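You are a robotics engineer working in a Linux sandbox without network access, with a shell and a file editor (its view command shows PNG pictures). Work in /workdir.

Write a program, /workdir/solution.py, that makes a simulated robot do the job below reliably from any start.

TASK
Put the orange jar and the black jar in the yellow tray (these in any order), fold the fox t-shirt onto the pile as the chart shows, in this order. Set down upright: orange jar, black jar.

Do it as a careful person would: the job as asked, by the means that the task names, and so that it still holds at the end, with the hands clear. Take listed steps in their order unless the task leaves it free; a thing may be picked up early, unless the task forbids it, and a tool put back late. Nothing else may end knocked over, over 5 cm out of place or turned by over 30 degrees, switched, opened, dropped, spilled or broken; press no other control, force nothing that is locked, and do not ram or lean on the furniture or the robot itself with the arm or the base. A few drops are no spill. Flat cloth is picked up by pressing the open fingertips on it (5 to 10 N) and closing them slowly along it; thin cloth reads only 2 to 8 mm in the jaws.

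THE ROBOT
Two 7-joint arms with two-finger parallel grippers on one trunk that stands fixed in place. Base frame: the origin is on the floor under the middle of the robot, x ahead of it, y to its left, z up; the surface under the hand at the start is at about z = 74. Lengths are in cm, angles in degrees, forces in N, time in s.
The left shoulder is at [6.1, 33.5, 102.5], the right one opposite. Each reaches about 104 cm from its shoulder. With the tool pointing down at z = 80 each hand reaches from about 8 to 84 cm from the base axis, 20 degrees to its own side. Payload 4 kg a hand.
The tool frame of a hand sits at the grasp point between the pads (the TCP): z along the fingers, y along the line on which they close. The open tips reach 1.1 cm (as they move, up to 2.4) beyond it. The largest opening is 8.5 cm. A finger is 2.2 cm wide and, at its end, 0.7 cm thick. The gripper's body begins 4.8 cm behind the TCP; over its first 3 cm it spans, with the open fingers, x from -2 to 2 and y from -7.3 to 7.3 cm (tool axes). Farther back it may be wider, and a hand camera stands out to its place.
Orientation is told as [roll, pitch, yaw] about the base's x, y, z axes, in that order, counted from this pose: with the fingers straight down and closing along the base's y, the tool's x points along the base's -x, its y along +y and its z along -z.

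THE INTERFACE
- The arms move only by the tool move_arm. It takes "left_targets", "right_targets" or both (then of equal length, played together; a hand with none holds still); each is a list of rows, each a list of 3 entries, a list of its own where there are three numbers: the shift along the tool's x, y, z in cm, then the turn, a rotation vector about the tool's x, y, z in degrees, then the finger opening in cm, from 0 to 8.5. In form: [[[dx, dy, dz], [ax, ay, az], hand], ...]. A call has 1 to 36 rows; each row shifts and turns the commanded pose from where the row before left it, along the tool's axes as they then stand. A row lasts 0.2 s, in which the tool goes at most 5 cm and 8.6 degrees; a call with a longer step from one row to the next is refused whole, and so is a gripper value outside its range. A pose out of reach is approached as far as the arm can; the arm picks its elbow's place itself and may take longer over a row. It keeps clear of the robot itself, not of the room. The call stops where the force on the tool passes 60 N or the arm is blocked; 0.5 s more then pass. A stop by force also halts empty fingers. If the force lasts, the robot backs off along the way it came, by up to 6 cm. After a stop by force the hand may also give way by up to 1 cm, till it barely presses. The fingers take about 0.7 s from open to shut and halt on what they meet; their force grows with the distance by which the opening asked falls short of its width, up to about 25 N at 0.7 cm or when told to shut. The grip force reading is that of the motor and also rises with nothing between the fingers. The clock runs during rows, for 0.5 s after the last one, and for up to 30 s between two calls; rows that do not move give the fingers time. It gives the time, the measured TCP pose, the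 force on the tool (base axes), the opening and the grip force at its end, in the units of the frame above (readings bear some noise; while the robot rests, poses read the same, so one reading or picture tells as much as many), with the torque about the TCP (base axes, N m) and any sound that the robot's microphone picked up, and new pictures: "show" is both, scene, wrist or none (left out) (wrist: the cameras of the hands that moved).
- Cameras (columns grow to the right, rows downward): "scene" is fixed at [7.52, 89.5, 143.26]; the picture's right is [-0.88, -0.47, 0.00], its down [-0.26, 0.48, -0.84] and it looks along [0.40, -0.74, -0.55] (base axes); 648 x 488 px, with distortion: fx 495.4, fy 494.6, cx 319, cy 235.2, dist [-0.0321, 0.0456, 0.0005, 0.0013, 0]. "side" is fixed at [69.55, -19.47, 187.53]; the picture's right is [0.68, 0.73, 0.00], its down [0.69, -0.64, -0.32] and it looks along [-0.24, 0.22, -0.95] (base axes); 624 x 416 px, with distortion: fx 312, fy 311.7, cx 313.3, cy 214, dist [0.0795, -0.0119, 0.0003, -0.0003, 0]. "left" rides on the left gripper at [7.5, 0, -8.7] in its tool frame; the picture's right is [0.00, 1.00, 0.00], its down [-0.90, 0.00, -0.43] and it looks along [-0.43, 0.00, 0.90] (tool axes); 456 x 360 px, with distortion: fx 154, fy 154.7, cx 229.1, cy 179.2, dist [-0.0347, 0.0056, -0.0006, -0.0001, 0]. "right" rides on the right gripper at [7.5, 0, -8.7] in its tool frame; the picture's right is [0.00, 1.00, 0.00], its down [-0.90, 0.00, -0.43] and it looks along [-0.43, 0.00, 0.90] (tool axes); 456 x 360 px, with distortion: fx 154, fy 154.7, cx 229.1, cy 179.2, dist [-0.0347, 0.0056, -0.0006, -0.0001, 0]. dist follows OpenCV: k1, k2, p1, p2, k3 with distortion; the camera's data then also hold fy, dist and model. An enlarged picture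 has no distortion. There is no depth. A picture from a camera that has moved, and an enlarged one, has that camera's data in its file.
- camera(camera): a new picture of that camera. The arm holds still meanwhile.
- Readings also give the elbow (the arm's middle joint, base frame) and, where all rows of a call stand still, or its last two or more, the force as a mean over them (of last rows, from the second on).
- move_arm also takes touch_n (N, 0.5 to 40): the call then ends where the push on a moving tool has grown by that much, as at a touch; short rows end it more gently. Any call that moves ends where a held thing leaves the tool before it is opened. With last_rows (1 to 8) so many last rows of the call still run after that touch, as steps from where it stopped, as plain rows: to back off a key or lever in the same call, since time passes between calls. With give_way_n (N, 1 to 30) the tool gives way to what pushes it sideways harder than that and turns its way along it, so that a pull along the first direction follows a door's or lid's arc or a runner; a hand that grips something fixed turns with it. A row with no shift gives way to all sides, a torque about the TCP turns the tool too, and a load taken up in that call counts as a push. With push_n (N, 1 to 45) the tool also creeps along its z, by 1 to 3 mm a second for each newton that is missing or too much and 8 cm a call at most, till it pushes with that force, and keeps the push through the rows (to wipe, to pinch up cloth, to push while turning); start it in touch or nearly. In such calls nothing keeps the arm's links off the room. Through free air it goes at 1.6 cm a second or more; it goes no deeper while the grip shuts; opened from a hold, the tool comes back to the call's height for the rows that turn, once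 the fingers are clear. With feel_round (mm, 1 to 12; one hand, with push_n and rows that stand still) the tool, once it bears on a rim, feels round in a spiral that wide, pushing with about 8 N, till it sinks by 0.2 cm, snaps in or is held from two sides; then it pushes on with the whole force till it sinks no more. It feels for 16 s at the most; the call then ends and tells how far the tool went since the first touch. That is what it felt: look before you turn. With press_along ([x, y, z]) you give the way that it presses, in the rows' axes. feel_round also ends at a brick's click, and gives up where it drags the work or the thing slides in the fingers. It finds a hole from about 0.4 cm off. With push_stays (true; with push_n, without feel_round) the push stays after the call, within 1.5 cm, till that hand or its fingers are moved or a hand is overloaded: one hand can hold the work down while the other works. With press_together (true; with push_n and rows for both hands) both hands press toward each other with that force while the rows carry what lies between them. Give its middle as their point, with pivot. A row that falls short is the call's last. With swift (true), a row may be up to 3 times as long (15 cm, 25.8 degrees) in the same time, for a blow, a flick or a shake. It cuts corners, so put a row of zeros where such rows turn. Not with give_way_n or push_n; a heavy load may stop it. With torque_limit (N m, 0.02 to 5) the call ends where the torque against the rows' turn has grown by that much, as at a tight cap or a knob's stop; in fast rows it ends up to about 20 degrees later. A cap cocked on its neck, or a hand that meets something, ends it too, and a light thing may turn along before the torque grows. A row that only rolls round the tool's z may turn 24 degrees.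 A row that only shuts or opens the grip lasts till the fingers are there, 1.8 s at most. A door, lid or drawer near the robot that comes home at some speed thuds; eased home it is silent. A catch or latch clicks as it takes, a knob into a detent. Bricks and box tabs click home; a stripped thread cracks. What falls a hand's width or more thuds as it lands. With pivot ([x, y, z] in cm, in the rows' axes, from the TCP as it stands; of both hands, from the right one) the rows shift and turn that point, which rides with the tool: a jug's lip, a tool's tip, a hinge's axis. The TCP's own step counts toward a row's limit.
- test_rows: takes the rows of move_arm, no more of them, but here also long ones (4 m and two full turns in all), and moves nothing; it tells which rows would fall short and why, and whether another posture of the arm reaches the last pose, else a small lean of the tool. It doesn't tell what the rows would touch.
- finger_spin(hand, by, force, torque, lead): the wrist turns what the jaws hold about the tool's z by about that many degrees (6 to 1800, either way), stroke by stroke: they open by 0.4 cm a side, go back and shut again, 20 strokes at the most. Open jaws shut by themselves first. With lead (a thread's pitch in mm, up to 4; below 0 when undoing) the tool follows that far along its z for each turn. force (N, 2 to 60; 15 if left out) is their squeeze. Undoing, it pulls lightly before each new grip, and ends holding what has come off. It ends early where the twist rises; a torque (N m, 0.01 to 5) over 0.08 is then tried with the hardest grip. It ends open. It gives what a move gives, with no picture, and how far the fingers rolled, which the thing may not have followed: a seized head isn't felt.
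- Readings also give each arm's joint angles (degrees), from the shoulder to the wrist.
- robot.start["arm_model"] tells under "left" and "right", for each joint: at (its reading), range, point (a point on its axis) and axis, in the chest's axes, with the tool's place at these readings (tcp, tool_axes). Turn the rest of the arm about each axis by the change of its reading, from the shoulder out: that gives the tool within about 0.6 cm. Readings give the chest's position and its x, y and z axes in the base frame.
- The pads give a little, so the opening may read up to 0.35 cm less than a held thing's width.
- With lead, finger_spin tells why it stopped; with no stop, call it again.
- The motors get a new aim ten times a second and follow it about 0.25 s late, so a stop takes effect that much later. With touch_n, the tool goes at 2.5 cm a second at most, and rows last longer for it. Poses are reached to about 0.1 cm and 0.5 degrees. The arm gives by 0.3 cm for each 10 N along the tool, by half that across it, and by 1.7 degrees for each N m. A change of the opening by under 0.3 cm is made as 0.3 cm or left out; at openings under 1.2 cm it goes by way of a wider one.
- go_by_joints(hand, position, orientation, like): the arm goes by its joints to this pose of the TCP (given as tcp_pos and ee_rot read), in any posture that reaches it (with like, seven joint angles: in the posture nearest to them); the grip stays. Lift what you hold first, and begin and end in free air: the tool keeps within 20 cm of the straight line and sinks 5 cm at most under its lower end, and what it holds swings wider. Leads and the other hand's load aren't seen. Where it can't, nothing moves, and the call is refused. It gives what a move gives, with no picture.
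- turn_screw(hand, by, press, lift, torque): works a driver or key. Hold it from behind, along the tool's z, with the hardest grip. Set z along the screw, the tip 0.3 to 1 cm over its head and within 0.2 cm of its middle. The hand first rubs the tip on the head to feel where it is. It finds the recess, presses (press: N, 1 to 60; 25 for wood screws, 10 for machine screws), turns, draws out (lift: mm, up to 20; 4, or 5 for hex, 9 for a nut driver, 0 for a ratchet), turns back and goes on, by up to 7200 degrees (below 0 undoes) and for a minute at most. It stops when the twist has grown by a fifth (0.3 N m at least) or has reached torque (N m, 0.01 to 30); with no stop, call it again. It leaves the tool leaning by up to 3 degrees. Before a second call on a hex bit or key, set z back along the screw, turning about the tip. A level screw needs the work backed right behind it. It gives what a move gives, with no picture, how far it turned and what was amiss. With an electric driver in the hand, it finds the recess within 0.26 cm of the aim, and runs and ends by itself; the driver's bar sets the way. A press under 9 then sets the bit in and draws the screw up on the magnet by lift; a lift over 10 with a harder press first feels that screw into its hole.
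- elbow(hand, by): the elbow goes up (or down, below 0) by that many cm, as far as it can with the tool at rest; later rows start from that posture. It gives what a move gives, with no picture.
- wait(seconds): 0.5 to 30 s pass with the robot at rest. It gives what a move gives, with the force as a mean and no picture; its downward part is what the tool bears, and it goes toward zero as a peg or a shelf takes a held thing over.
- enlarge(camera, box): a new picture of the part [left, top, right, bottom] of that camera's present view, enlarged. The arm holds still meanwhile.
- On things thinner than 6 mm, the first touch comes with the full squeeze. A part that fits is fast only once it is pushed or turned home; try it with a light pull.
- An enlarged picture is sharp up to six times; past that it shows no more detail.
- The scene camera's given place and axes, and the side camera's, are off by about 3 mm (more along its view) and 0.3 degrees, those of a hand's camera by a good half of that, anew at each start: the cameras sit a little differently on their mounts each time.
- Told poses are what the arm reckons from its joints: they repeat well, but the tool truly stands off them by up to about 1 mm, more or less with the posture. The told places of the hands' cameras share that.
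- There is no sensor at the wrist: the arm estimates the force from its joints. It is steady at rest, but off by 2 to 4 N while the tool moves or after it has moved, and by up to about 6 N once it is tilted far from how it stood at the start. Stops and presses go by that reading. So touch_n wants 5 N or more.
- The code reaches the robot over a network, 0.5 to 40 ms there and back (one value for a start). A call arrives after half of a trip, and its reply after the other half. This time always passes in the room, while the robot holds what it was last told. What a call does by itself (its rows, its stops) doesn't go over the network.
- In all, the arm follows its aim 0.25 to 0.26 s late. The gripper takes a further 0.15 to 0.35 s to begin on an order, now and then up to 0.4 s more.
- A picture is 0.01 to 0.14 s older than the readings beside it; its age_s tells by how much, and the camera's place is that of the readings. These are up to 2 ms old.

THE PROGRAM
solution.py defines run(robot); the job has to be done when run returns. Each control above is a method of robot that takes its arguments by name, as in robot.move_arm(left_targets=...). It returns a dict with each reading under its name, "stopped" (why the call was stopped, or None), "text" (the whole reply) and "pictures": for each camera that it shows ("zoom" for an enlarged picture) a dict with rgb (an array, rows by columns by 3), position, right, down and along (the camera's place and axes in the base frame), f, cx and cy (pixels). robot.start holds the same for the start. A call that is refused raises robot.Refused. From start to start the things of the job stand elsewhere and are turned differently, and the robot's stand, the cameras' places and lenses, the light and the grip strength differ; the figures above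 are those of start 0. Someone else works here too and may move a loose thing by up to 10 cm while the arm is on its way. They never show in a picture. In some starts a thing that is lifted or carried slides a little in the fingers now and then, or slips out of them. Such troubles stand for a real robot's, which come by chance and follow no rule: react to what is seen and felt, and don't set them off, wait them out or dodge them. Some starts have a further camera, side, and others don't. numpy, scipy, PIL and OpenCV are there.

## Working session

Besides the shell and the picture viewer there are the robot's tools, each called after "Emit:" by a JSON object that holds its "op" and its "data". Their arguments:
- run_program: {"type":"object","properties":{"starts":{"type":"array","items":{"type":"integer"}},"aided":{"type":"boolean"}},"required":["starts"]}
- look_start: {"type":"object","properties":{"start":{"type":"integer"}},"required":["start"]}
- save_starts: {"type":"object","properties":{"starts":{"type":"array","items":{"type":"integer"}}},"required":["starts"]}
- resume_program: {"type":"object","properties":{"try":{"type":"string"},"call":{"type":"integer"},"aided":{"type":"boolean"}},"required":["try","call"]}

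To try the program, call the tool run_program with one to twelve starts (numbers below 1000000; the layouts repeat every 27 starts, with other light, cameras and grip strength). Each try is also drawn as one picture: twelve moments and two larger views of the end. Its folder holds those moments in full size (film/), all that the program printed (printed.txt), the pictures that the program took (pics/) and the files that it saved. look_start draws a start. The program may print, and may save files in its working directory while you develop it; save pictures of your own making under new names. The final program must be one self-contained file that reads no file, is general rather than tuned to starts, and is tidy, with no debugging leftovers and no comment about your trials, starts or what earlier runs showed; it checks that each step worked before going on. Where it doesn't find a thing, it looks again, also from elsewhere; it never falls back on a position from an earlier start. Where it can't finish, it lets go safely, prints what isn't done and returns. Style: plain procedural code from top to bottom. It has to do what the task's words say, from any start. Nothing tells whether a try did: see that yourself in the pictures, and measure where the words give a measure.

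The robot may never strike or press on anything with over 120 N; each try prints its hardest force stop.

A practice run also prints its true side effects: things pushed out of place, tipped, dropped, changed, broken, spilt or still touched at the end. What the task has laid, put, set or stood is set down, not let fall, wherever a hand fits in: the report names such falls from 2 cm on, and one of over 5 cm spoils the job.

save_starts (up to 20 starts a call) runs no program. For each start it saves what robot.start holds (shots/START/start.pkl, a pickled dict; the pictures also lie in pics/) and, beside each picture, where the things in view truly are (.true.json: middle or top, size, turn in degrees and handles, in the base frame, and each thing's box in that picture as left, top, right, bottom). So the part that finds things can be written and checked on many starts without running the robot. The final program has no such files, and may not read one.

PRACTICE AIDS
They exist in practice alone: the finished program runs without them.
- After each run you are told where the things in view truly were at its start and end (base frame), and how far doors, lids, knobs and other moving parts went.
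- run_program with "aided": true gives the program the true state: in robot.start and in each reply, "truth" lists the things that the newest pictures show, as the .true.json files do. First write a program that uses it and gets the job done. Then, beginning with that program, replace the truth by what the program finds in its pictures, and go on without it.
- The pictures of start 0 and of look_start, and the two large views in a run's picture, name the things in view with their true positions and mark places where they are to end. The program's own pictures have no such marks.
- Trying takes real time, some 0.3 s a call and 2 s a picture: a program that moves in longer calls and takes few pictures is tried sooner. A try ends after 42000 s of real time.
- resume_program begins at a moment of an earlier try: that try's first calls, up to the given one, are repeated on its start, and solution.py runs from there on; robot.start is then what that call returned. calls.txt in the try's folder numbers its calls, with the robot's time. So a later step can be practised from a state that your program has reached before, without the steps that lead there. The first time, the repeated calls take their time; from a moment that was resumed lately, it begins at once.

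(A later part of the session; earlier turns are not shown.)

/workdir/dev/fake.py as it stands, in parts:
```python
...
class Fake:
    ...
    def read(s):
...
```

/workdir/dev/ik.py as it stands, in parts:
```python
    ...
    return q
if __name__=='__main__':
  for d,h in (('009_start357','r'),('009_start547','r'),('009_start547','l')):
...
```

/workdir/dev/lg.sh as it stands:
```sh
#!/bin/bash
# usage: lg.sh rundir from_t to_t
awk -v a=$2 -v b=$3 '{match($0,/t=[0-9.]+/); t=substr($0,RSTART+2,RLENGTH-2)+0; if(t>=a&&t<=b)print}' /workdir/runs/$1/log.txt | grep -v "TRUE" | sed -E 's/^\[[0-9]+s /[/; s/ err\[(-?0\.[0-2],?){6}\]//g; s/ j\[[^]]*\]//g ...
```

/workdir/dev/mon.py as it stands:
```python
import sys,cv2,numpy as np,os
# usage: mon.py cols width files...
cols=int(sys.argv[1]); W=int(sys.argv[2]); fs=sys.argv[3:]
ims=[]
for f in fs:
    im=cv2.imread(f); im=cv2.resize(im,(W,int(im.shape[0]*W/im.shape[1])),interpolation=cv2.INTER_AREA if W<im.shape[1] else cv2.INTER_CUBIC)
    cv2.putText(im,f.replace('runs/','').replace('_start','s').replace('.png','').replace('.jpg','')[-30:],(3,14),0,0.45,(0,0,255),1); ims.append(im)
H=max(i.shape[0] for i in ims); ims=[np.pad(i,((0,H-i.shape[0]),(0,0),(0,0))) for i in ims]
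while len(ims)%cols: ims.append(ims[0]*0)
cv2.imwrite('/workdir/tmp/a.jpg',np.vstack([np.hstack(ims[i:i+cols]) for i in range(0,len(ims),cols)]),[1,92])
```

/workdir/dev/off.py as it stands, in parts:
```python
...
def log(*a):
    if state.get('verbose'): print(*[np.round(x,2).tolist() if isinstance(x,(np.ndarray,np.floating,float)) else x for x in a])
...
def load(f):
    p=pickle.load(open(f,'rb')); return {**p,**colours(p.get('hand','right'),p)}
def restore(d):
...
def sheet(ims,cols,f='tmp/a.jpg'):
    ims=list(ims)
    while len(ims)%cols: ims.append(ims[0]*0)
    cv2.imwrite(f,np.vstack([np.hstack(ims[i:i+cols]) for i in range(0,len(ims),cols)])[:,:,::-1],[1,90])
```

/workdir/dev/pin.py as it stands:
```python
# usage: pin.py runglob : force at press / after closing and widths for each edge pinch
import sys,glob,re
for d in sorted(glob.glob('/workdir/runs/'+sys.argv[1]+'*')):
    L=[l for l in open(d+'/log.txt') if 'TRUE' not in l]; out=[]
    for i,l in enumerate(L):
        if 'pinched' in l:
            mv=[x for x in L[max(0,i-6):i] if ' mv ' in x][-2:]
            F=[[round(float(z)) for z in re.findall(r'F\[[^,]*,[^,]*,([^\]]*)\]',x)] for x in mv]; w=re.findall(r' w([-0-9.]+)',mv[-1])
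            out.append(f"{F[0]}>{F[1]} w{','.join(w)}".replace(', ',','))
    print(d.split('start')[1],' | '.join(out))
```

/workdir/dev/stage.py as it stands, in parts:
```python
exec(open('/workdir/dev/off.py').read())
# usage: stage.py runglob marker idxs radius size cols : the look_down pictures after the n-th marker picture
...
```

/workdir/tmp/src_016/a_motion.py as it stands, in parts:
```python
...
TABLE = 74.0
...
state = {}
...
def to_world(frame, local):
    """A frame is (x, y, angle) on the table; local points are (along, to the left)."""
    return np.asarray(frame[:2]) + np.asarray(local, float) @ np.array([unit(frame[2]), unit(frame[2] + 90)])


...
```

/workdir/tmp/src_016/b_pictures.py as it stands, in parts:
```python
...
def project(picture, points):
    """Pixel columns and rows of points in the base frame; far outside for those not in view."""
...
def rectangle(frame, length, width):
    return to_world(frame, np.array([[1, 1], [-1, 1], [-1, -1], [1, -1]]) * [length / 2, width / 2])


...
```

View /workdir/runs/017_start1558/film.png

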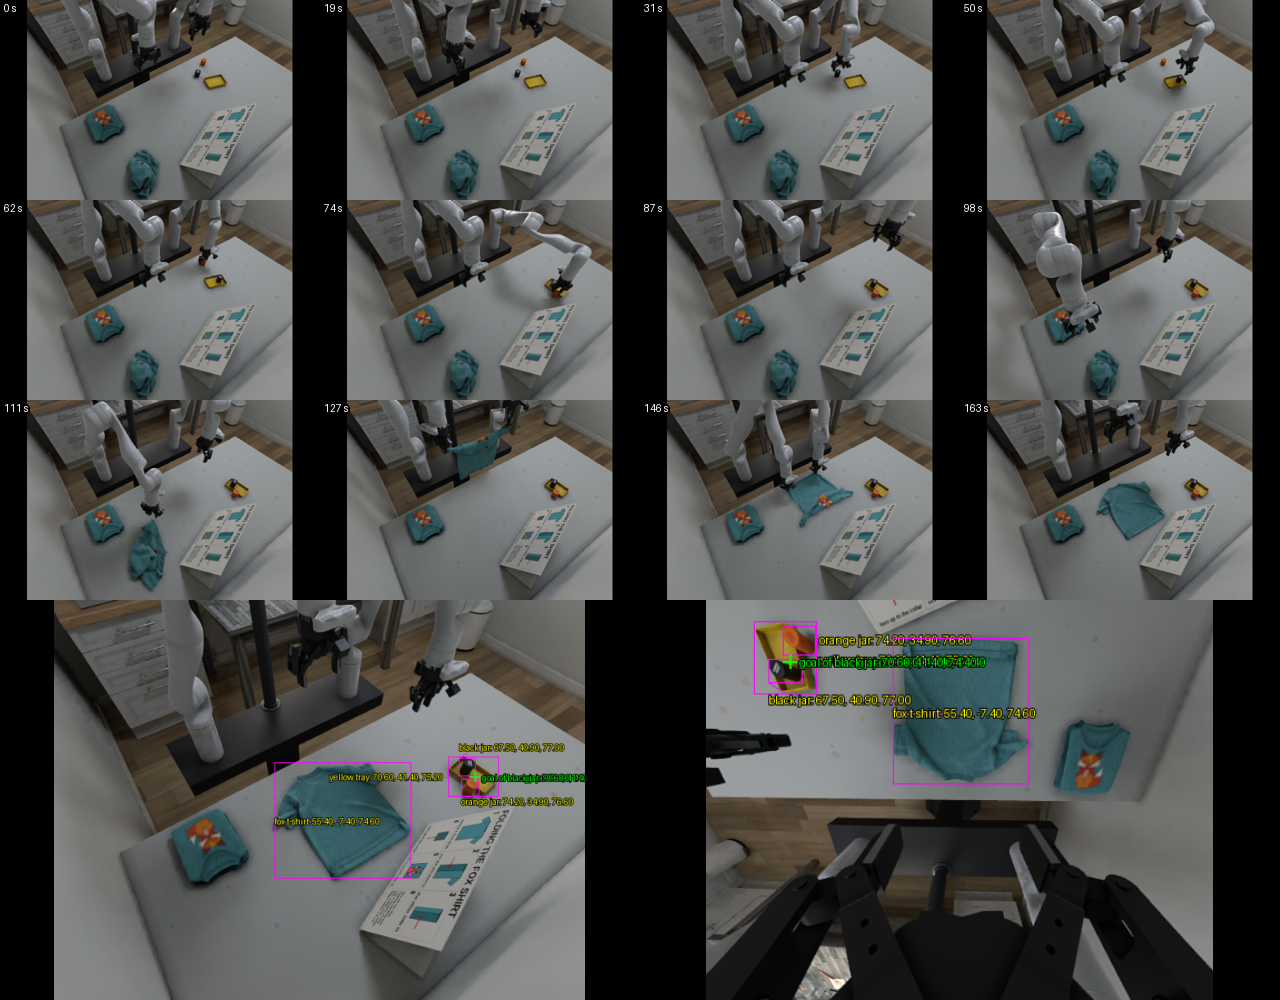

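```bash
cd /workdir && cat src/d_jars.py; cd runs; python3 ../dev/mon.py 4 400 017_start1558/p{10,13}*.jpg 017_start1298/film/0[6-9]* 017_start1298/film/1* 017_start1298/p1[3-6]*.jpg
```

```text
# ---------------------------------------------------------------- the jars

JARS = {"black jar": ("dark", 0.45), "orange jar": ("orange", 0.3)}


def outline_contrast(layer, outline, normals):
    """How much higher a map layer is just inside than just outside each of these outlines."""
    steps = sample(layer, outline - 0.3 * normals) - sample(layer, outline + 0.3 * normals)
    return np.sort(np.sign(steps) * np.sqrt(np.abs(steps)))[..., :-7].mean(-1)


def jar_outline(view, place, axis):
    """Points and normals round the patch of table that a jar hides: standing, or lying along the bearing given."""
    along = np.array([0.0, 0.0, 1.0]) if axis is None else np.append(unit(axis), 0)
    across = np.append(unit((axis or 0) + 90), 0)
    ring = unit(np.arange(0, 360, 20)).T @ np.array([across, np.cross(along, across)]) * (JAR_WIDTH / 2 - 0.05)
    middle = at(place, (JAR_HEIGHT if axis is None else JAR_WIDTH) / 2 + TRAY_FLOOR * in_tray(place))
    rays = np.vstack([middle + ring + end * along * JAR_HEIGHT / 2 for end in (-1, 1)]) - view["position"]
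    hull = hull_of(view["position"][:2] + rays[:, :2] * (TABLE - view["position"][2]) / rays[:, 2:])
    points = evenly_round(hull, 28)
    tangents = np.roll(points, -1, 0) - np.roll(points, 1, 0)
    return points, tangents[:, ::-1] * [1, -1] / np.linalg.norm(tangents, axis=1, keepdims=True)


def find_jar(view, name):
    """The middle of a jar on the table or in the tray, and the bearing along which it lies (None if it stands)."""
    colour, least = JARS[name]
    plain = np.median(view[colour][view["table"] > 0]) if view["table"].max() > 0 else 0
    table = mask_of(view, "seen") & on_table()
    layer = np.where(table, to_map(view, 0, view[colour]), plain).astype(np.float32)
    free = grown(table, -2) & (to_local(state["chart"], MAP_XY)[..., 0] < 0) & ~pile_cover(view)
    free &= ~grown(grown(mask_of(view, "teal", JAR_HEIGHT / 2), -1.0), 3)
    spot = (cv2.GaussianBlur(layer, (0, 0), 7) - cv2.GaussianBlur(layer, (0, 0), 12)) * free * grown(layer > 0, 1.5)

    def fitted(place, axis):
        for step, count in ((0.4, 9), (0.1, 7)):
            shifts = step * (np.indices((count, count)).reshape(2, -1).T - count // 2)
            outline, normals = jar_outline(view, place, axis)
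            contrast = outline_contrast(layer, outline + shifts[:, None], normals)
            place = place + shifts[contrast >= contrast.max() - 0.01].mean(0)
        return contrast.max(), place, axis

    peaks = (spot > 0) & (spot == cv2.dilate(spot, np.ones((9, 9))))
    guesses = MAP_XY[peaks][np.argsort(-spot[peaks])[:5]].astype(float)
    guesses += (view["position"][:2] - guesses) * JAR_HEIGHT / 2 / (view["position"][2] - TABLE)
    fits = [fitted(guess, axis) for guess in guesses for axis in [None, *range(0, 180, 10)]]
    contrast, place, axis = max(fits, key=lambda fit: fit[0], default=(0, None, None))
    log("   jar", name, place, axis, contrast, sorted(round(float(f[0]), 2) for f in fits if (f[2] is None) != (axis is None))[-1:])  #DBG
    return (place, axis) if contrast > least else (None, None)


def in_tray(places):
    return np.all(np.abs(to_local(state["tray"], places)) < [TRAY_LENGTH / 2 - 1, TRAY_WIDTH / 2 - 1], -1)


def look_for_jars(hand):
    """Where the jars are, and which of them seem to lie on their side; the tray's place is renewed too."""
    places, tipped = {}, {}
    middle = np.array([state["edge"] + 24, state["tray"][1]])
    for shift, distance in (((0, 0), 44), ((0, -16), 48), ((0, 16), 48), ((12, 0), 48), ((0, -32), 48), ((0, 32), 48)):
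        view = look_down(hand, middle + shift, distance, 30, heading=90)
        tray = find_tray(view)
        if tray is not None:
            state["tray"] = tray
        for name in JARS.keys() - places.keys():
            place, axis = find_jar(view, name)
            if place is not None:
                places[name], tipped[name] = place, axis is not None
        if len(places) == len(JARS):
            break
    log("JARS", {k: np.round(v, 1).tolist() for k, v in places.items()}, tipped, state["tray"])  #DBG
    return places, tipped


def jar_heading(hand, place, others):
    """A heading at which the open fingers pass the other jar and the tray's rim."""
    def cost(heading):
        fingers = np.array([place + side * unit(heading + 90) for side in (-6, -4, 4, 6)])
        room = [np.linalg.norm(fingers - other, axis=1).min() - JAR_WIDTH / 2 for other in others]
        rim = np.abs(to_local(state["tray"], fingers[1:3])) - [TRAY_LENGTH / 2, TRAY_WIDTH / 2]
        return abs(heading - outward(hand, place)) / 200 - min(room + [np.abs(rim.max(1)).min(), 4])

    return min(outward(hand, place) + np.arange(-90, 91, 10), key=cost)


def holds_jar(hand):
    return JAR_WIDTH - 0.8 < width_of(hand) < JAR_WIDTH + 0.4


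def let_go_and_rise(hand, opening=6.0):
    opened = changed(pose_of(hand), opening=opening)
    move({hand: opened})
    move({hand: changed(opened, (0, 0, max(0, TABLE + 13 - opened[2])))}, pace=3)


def grip_jar(hand, place, heading, height, opening):
    move({hand: make_pose(hand, at(place, 8.5), heading, opening)})
    if move({hand: make_pose(hand, at(place, height + TRAY_FLOOR * in_tray(place)), heading, opening)}, pace=1, touch_n=12):
        move({hand: changed(pose_of(hand), opening=0)})
        if holds_jar(hand):
            return True
    let_go_and_rise(hand, opening)
    return False


def pick_jar(hand, name, place, others):
    for _ in range(4):
        heading = jar_heading(hand, place, others)
        travel({hand: make_pose(hand, at(place - 1.5 * unit(heading), 11), heading, 7.5)})
        seen, axis = find_jar(look(hand), name)
        if seen is None or axis is not None:
            return False
        moved, place = norm(seen - place), seen
        if moved < 1.2:
            break
    return grip_jar(hand, place, heading, 3.5, 7.5)


def lid_bearing(view, name, place, axis):
    """The bearing of a lying jar's lid, which is its wider end."""
    across = np.arange(-3, 3, 0.02)
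    widths = []
    for end in (1, -1):
        points = [[at(to_world([*place, axis], [end * along, side]), JAR_WIDTH / 2) for side in across] for along in (1.6, 1.8, 2.0)]
        profile = cv2.remap(view[JARS[name][0]], project(view, points).astype(np.float32), None, cv2.INTER_LINEAR).mean(0)
        slope = ndimage.gaussian_filter1d(profile, 3, order=1)
        widths.append(across[np.argmin(slope * (across > 1.6))] - across[np.argmax(slope * (across < -1.6))])
    log("   lid", axis, np.array(widths))  #DBG
    return axis if widths[0] > widths[1] else axis + 180


def stand_jar_up(hand, name, place, others):
    """Lays a tipped jar across the arm's reach on a free spot, takes it aslant and turns it onto its foot.

    Returns False if a close look shows that the jar is standing after all.
    """
    view = look_down(hand, place, 24, 8, outward(hand, place) + 90, -15 * unit(outward(hand, place)))
    place, axis = find_jar(view, name)
    if axis is None:
        return place is None
    heading = outward(hand, place) + 45 + wrap(axis - outward(hand, place) - 45, 180)
    lid_side = np.sign(unit(lid_bearing(view, name, place, axis)) @ unit(heading))
    spots = [SHOULDER[hand][:2] + reach * unit(angle) for reach in (38, 44, 50) for angle in range(-60, 31, 10)]
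    spot = max(spots, key=lambda spot: -0.05 * norm(spot - place) + min(
        [16, clearance(at(spot, 0)), 2 * (spot[0] - state["edge"])] + [norm(spot - other) - 2 for other in others]))
    if not grip_jar(hand, place, heading, 2.6, 6.5):
        return True
    across = outward(hand, spot) + 90
    lean = unit(across) * (-40 if lid_side > 0 else 50)
    steps = [([make_pose(hand, at(place, 9), heading, 0), make_pose(hand, at(spot, 9), across, 0),
               make_pose(hand, at(spot, 4), across, 0)], {"pace": 3}),
             (make_pose(hand, at(spot, 2.6), across, 0), {"pace": 0.4, "touch_n": 7}),
             ([make_pose(hand, at(spot, 2.6), across, 5.2), make_pose(hand, at(spot, 2.75), across, 5.2, lean / 2),
               make_pose(hand, at(spot, 2.6), across, 5.2, lean), make_pose(hand, at(spot, 2.6), across, 0, lean)], {}),
             ([make_pose(hand, at(spot, 5), across, 0, lean),
               make_pose(hand, at(spot, 5), across, 0, lean + 90 * lid_side * unit(across))], {"pace": 2}),
             (make_pose(hand, at(spot, 2.6), across, 0, lean + 90 * lid_side * unit(across)), {"pace": 0.4, "touch_n": 7})]
    for way, options in steps:
        if holds_jar(hand):
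            move({hand: way}, **options)
    let_go_and_rise(hand, 7.5)
    return True


def free_slot(place, others):
    """The end of the tray that is farther from a jar in it, or else from the jar that is still to come."""
    slots = to_world(state["tray"], [[-3.3, 0], [3.3, 0]])
    return max(slots, key=lambda slot: norm(slot - others[0]) if others else -norm(slot - place))


def place_jar(hand, others):
    """Carries the held jar over the tray's rim and sets it down; False if it got lost on the way."""
    start = pose_of(hand)
    way = np.linspace(start[:2], free_slot(start[:2], others), 20)
    crowded = any(np.linalg.norm(way - other, axis=1).min() < 8 and not in_tray(other) for other in others)
    height = 3.5 + (JAR_HEIGHT if crowded else TRAY_RIM) + 2.3
    move({hand: changed(start, (0, 0, TABLE + height - start[2]))}, pace=2)
    for _ in range(4):
        slot = free_slot(start[:2], others)
        heading = outward(hand, slot) + wrap(state["tray"][2] - outward(hand, slot), 180)
        if abs(wrap(bearing(state["tray"][:2] - slot) - outward(hand, slot))) < 150:
            heading = bearing(state["tray"][:2] - slot)
        if holds_jar(hand):
            move({hand: make_pose(hand, at(slot - 4 * unit(heading), height), heading, 0)}, pace=3)
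        if not holds_jar(hand):
            let_go_and_rise(hand, 7.5)
            return False
        tray = find_tray(look(hand))
        log("TRAY", tray)  #DBG
        if tray is None:
            height = min(height + 7, 24)
            continue
        moved = norm(tray[:2] - state["tray"][:2])
        state["tray"] = tray
        if moved < 1.2:
            break
    slot = free_slot(start[:2], others)
    move({hand: [make_pose(hand, at(slot, level), heading, 0) for level in (height, 8.5)]}, pace=3)
    if holds_jar(hand):
        move({hand: make_pose(hand, at(slot, 3.2 + TRAY_FLOOR), heading, 0)}, pace=0.4, touch_n=7)
    held = holds_jar(hand)
    let_go_and_rise(hand, 5.6)
    return held


def put_jars_in_tray():
    """Returns the jars that do not stand in the tray in the end."""
    hand = "left" if state["tray"][1] > -8 else "right"
    for _ in range(12):
        places, tipped = look_for_jars(hand)
        waiting = [name for name in places if tipped[name] or not in_tray(places[name])]
        if not waiting:
            break
        name = min(waiting, key=lambda jar: norm(places[jar] - state["tray"][:2]))
        others = [place for other, place in places.items() if other != name]
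        if tipped[name] and stand_jar_up(hand, name, places[name], others):
            continue
        if not in_tray(places[name]) and pick_jar(hand, name, places[name], others):
            place_jar(hand, others)
    return [name for name in JARS if name not in places or name in waiting]
```

View /workdir/tmp/a.jpg

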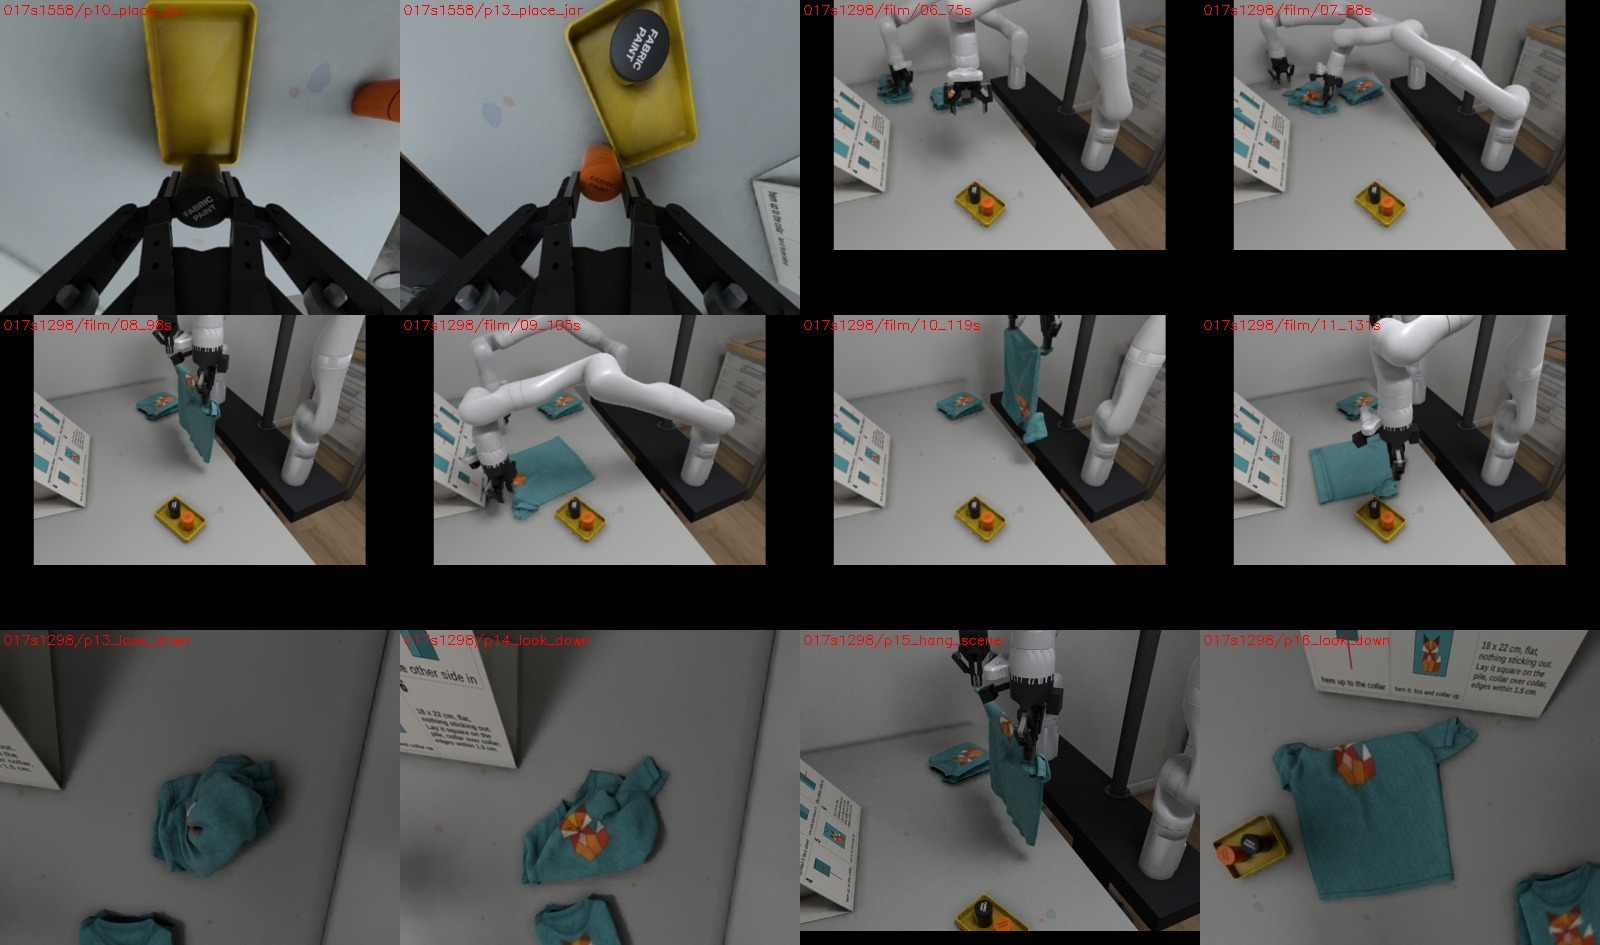

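```bash
cd /workdir
cat > dev/st.py <<'E'
exec(open('/workdir/dev/off.py').read())
# usage: st.py runs name cols : true-ortho picture + height map from the stereo pair (colour scale 0..6 cm above the base level)
def heights(a,b,frame,base,R=15,N=240):
    g=(N/2-np.indices((N,N)))*2*R/N; xy=to_world(frame,np.dstack([g[0],g[1]]))
    def prep(p):
        x=p['rgb'].astype(np.float32).mean(2); x=np.log(x+10); return cv2.GaussianBlur(x,(0,0),0.8)-cv2.GaussianBlur(x,(0,0),5)
    A,B=prep(a),prep(b); hs=np.arange(-1,base+8,0.1); C=[]; blur=lambda x,s=2.5:cv2.GaussianBlur(x,(0,0),s)
    for h in hs:
        P=np.dstack([xy,np.full((N,N),TABLE+h)]); u,v=(cv2.remap(I,project(p,P).astype(np.float32),None,cv2.INTER_CUBIC) for I,p in((A,a),(B,b)))
        C.append(blur(blur(u*v)/np.sqrt(blur(u*u)*blur(v*v)+1e-10),3.5))
    C=np.array(C); H=cv2.medianBlur(hs[C.argmax(0)].astype(np.float32),5); P=np.dstack([xy,H+TABLE])
    col=[cv2.remap(p['table'].astype(np.float32),project(p,P).astype(np.float32),None,cv2.INTER_LINEAR)>0 for p in(a,b)]
    im=cv2.remap(a['rgb'],project(a,P).astype(np.float32),None,cv2.INTER_CUBIC); H[col[0]|col[1]]=0
    return H,im,g
if __name__=='__main__':
  ims=[]
  for d in sum([sorted(glob.glob('runs/'+r+'*')) for r in sys.argv[1].split(',')],[]):
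    for name in sys.argv[2].split(','):
        fs=sorted(glob.glob(d+'/p*st_'+name+'.pkl'))
        if len(fs)<2 or not restore(d): continue
        a,b=load(fs[-2]),load(fs[-1]); base=0 if name.startswith('packet') else 4.2
        if base: f=state['pile']
        else: f=np.array(eval(re.findall(r'FIT (\[[^\]]*\])',open(d+'/log.txt').read())[-1])); f[:2]=to_world(f,[-11,0])
        H,im,g=heights(a,b,f,base); im=np.clip(im*(200/np.percentile(im,90)),0,255).astype(np.uint8); im[H<=0]=230
        hm=cv2.applyColorMap(np.clip((H-base)/6*255,0,255).astype(np.uint8),cv2.COLORMAP_TURBO)[:,:,::-1].copy()
        for I in(im,hm): cv2.rectangle(I,(120-76,120-92),(120+76,120+92),(255,255,255) if I is hm else (255,0,0),1)
        core=H[(abs(g[0])<8)&(abs(g[1])<7)]-base
        cv2.putText(im,d.split('start')[1]+' '+name,(3,14),0,0.45,(255,0,0),1); cv2.putText(hm,'%.1f %.1f %.1f'%tuple(np.percentile(core,[5,50,95])),(3,14),0,0.45,(255,255,255),1)
        ims.append(np.hstack([im,hm]))
  sheet(ims,int(sys.argv[3]))
E
python3 dev/st.py 017 packet,pile,patted 3; cp tmp/a.jpg tmp/b.jpg; python3 dev/stage.py 017_start1400,017_start1511 hang "[2,3,4,5]" 26 360 4 1; python3 -c "
import cv2,numpy as np
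cv2.imwrite('tmp/a.jpg',np.vstack([cv2.imread('tmp/a.jpg'),cv2.imread('tmp/b.jpg')]))"; python3 dev/pin.py 017 | grep w;  for s in 1400 1511; do grep TRUE runs/017_start$s/log.txt | tail -22| sed -E 's/.*t=([0-9.]+).*, ([0-9.]+), ([0-9.]+)\]$/\1:\3/' | tr '\n' ' '; echo; done; dev/lg.sh 017_start1511 220 240 | grep " mv r"
```

```text
1400 [3,9]>[4,12] w0.28,0.2 | [9,8]>[8,11] w0.24,0.28 | [7,3]>[8,5] w0.2,0.32 | [6,7]>[13,8] w0.52,0.44
1511 [8,12]>[8,15] w0.23,0.31 | [1,11]>[4,13] w0.31,0.21 | [5,3]>[5,3] w0.31,0.29 | [2,7]>[2,13] w0.81,0.39
153.2:77.4 154.5:77.4 157.2:77.4 159.6:77.5 166.9:77.5 168.2:77.5 170.9:77.5 170.9:77.5 173.4:77.9 183.5:77.9 185.4:77.9 192.1:79.2 194.6:79.3 215.4:79.2 217.4:79.3 225.8:104.0 229.2:85.3 232.1:84.5 247.2:83.5 248.1:83.4 250.1:83.2 254.2:82.9 
132.3:76.7 138.6:76.7 139.9:76.7 142.6:77.0 145.7:77.0 153.2:77.0 155.0:77.0 158.4:77.2 160.9:77.2 169.4:77.2 170.7:77.2 177.5:78.6 180.8:78.2 204.3:78.2 206.6:78.4 213.9:105.1 217.2:83.4 219.9:83.3 227.8:83.3 235.5:83.4 238.1:83.3 240.8:83.3 
[t=233.6]   mv r [30.4,-67.5,88.3,-2.9,0,0,5] err[0.1,0,0,-0.1,0.3,-0.2] F[-0.6,0,-0.2] w5.04 n 8 
[t=235.5]   mv r [30.4,-67.5,88.3,-2.9,0,0,5] err[0.1,0,0,0,0.3,-0.2] F[0.2,0.1,-0.5] w5.04 n 7 
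[t=236.2]   mv r [30.8,-59.5,88.3,-2.9,0,0,5] err[0,0,-0.1,0.1,0.2,-0.3] F[0.9,-0.3,-1] w5.04 n 1 
[t=238.1]   mv r [30.8,-59.5,88.3,-2.9,0,0,5] err[0,0,0,0.1,0.3,-0.2] F[-1.4,-1.3,-0.1] w5.04 n 7 
[t=238.9]   mv r [38.6,-63.9,88.3,-2.9,0,0,5] F[-0.3,-0.8,1.5] w5.04 n 1 
```

View /workdir/tmp/a.jpg

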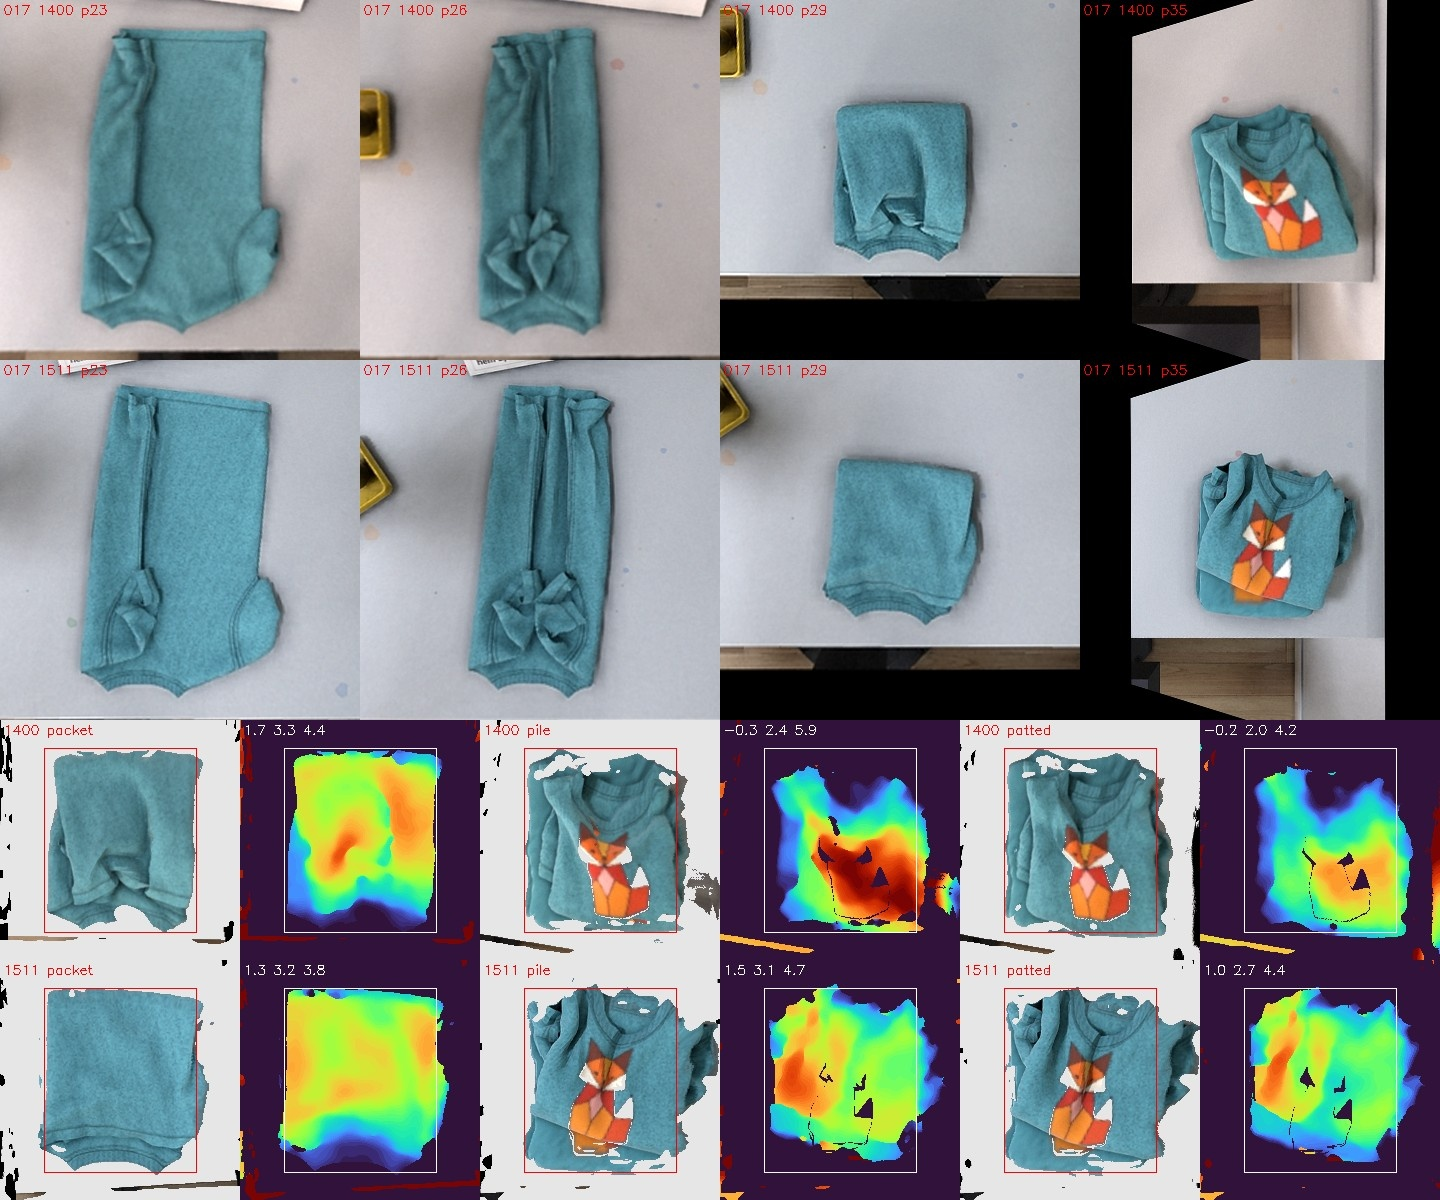

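```bash
cd /workdir/runs; python3 ../dev/mon.py 4 420 017_start1511/p{28,32,33,34}*.jpg 017_start1400/p{28,32,33,34}*.jpg; ../dev/lg.sh 017_start1511 203 220 230 | grep -v pic
```

```text
[t=203]   mv l [31,-2,82,-188.3,5,-9,4.7] F[0.1,0.2,-0.5] w4.68 | r [30.4,-20.1,82,-8.9,-6.5,9.3,4.5] err[-0.1,0,0.2,0.1,-0.2,-0.3] F[0.3,-0.5,-0.7] w4.52 n 13 
[t=204.3]   mv l [31,-2,76.4,-188.3,5,-9,4.7] F[-0.6,-1,1.9] w4.68 | r [30.4,-20.1,76.5,-8.9,-6.5,9.3,4.5] err[0,0,0.2,-0.4,0.1,0] F[-2.6,-1.4,6.6] w4.55 n 4 
[t=206.6]   mv l [30.6,-4.4,76.4,-188.3,5,-9,0] err[-0.1,-0.1,0.3,-0.3,-0.2,-0.2] F[0.2,-0.9,2.5] w0.81 | r [30.7,-17.9,76.4,-8.9,-6.5,9.3,0] err[0.1,0,0.4,-0.3,0.4,0.4] F[-1.2,-3.8,12.8] w0.39 n 6 
[t=213.9]   mv l [25.9,-54.7,104.7,-93.9,2.8,-48.1,0] F[-0.6,-3.2,-1.1] w0.73 | r [25.3,-69.9,104.7,-95.6,1,-7.3,0] err[-0.2,-0.1,-0.2,-0.3,-0.1,0.2] F[0.6,2.6,1.2] w0.36 n 34 
[t=217.2]   mv l [45.1,-55.7,82.1,-13,26,-50.5,0] err[-0.2,-0.2,0.3,-0.3,-0.4,-0.6] F[0.1,-4.8,1.3] w0.68 | r [45.5,-71.3,82.3,-183.4,-4.9,2.7,0] F[-0.8,2,1.7] w0.36 n 14 
[t=219.9]   mv l [45.2,-50.2,90.5,-13.2,25.5,-51.1,2.2] err[0.1,0.2,-0.2,0.4,0.4,0.7] F[1.2,-1.3,-1] w2.16 | r [45.2,-77,90.3,-183.4,-4.9,2.7,2.2] F[0.4,-2,1.1] w2.24 n 8 
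[t=219.9] OK True
```

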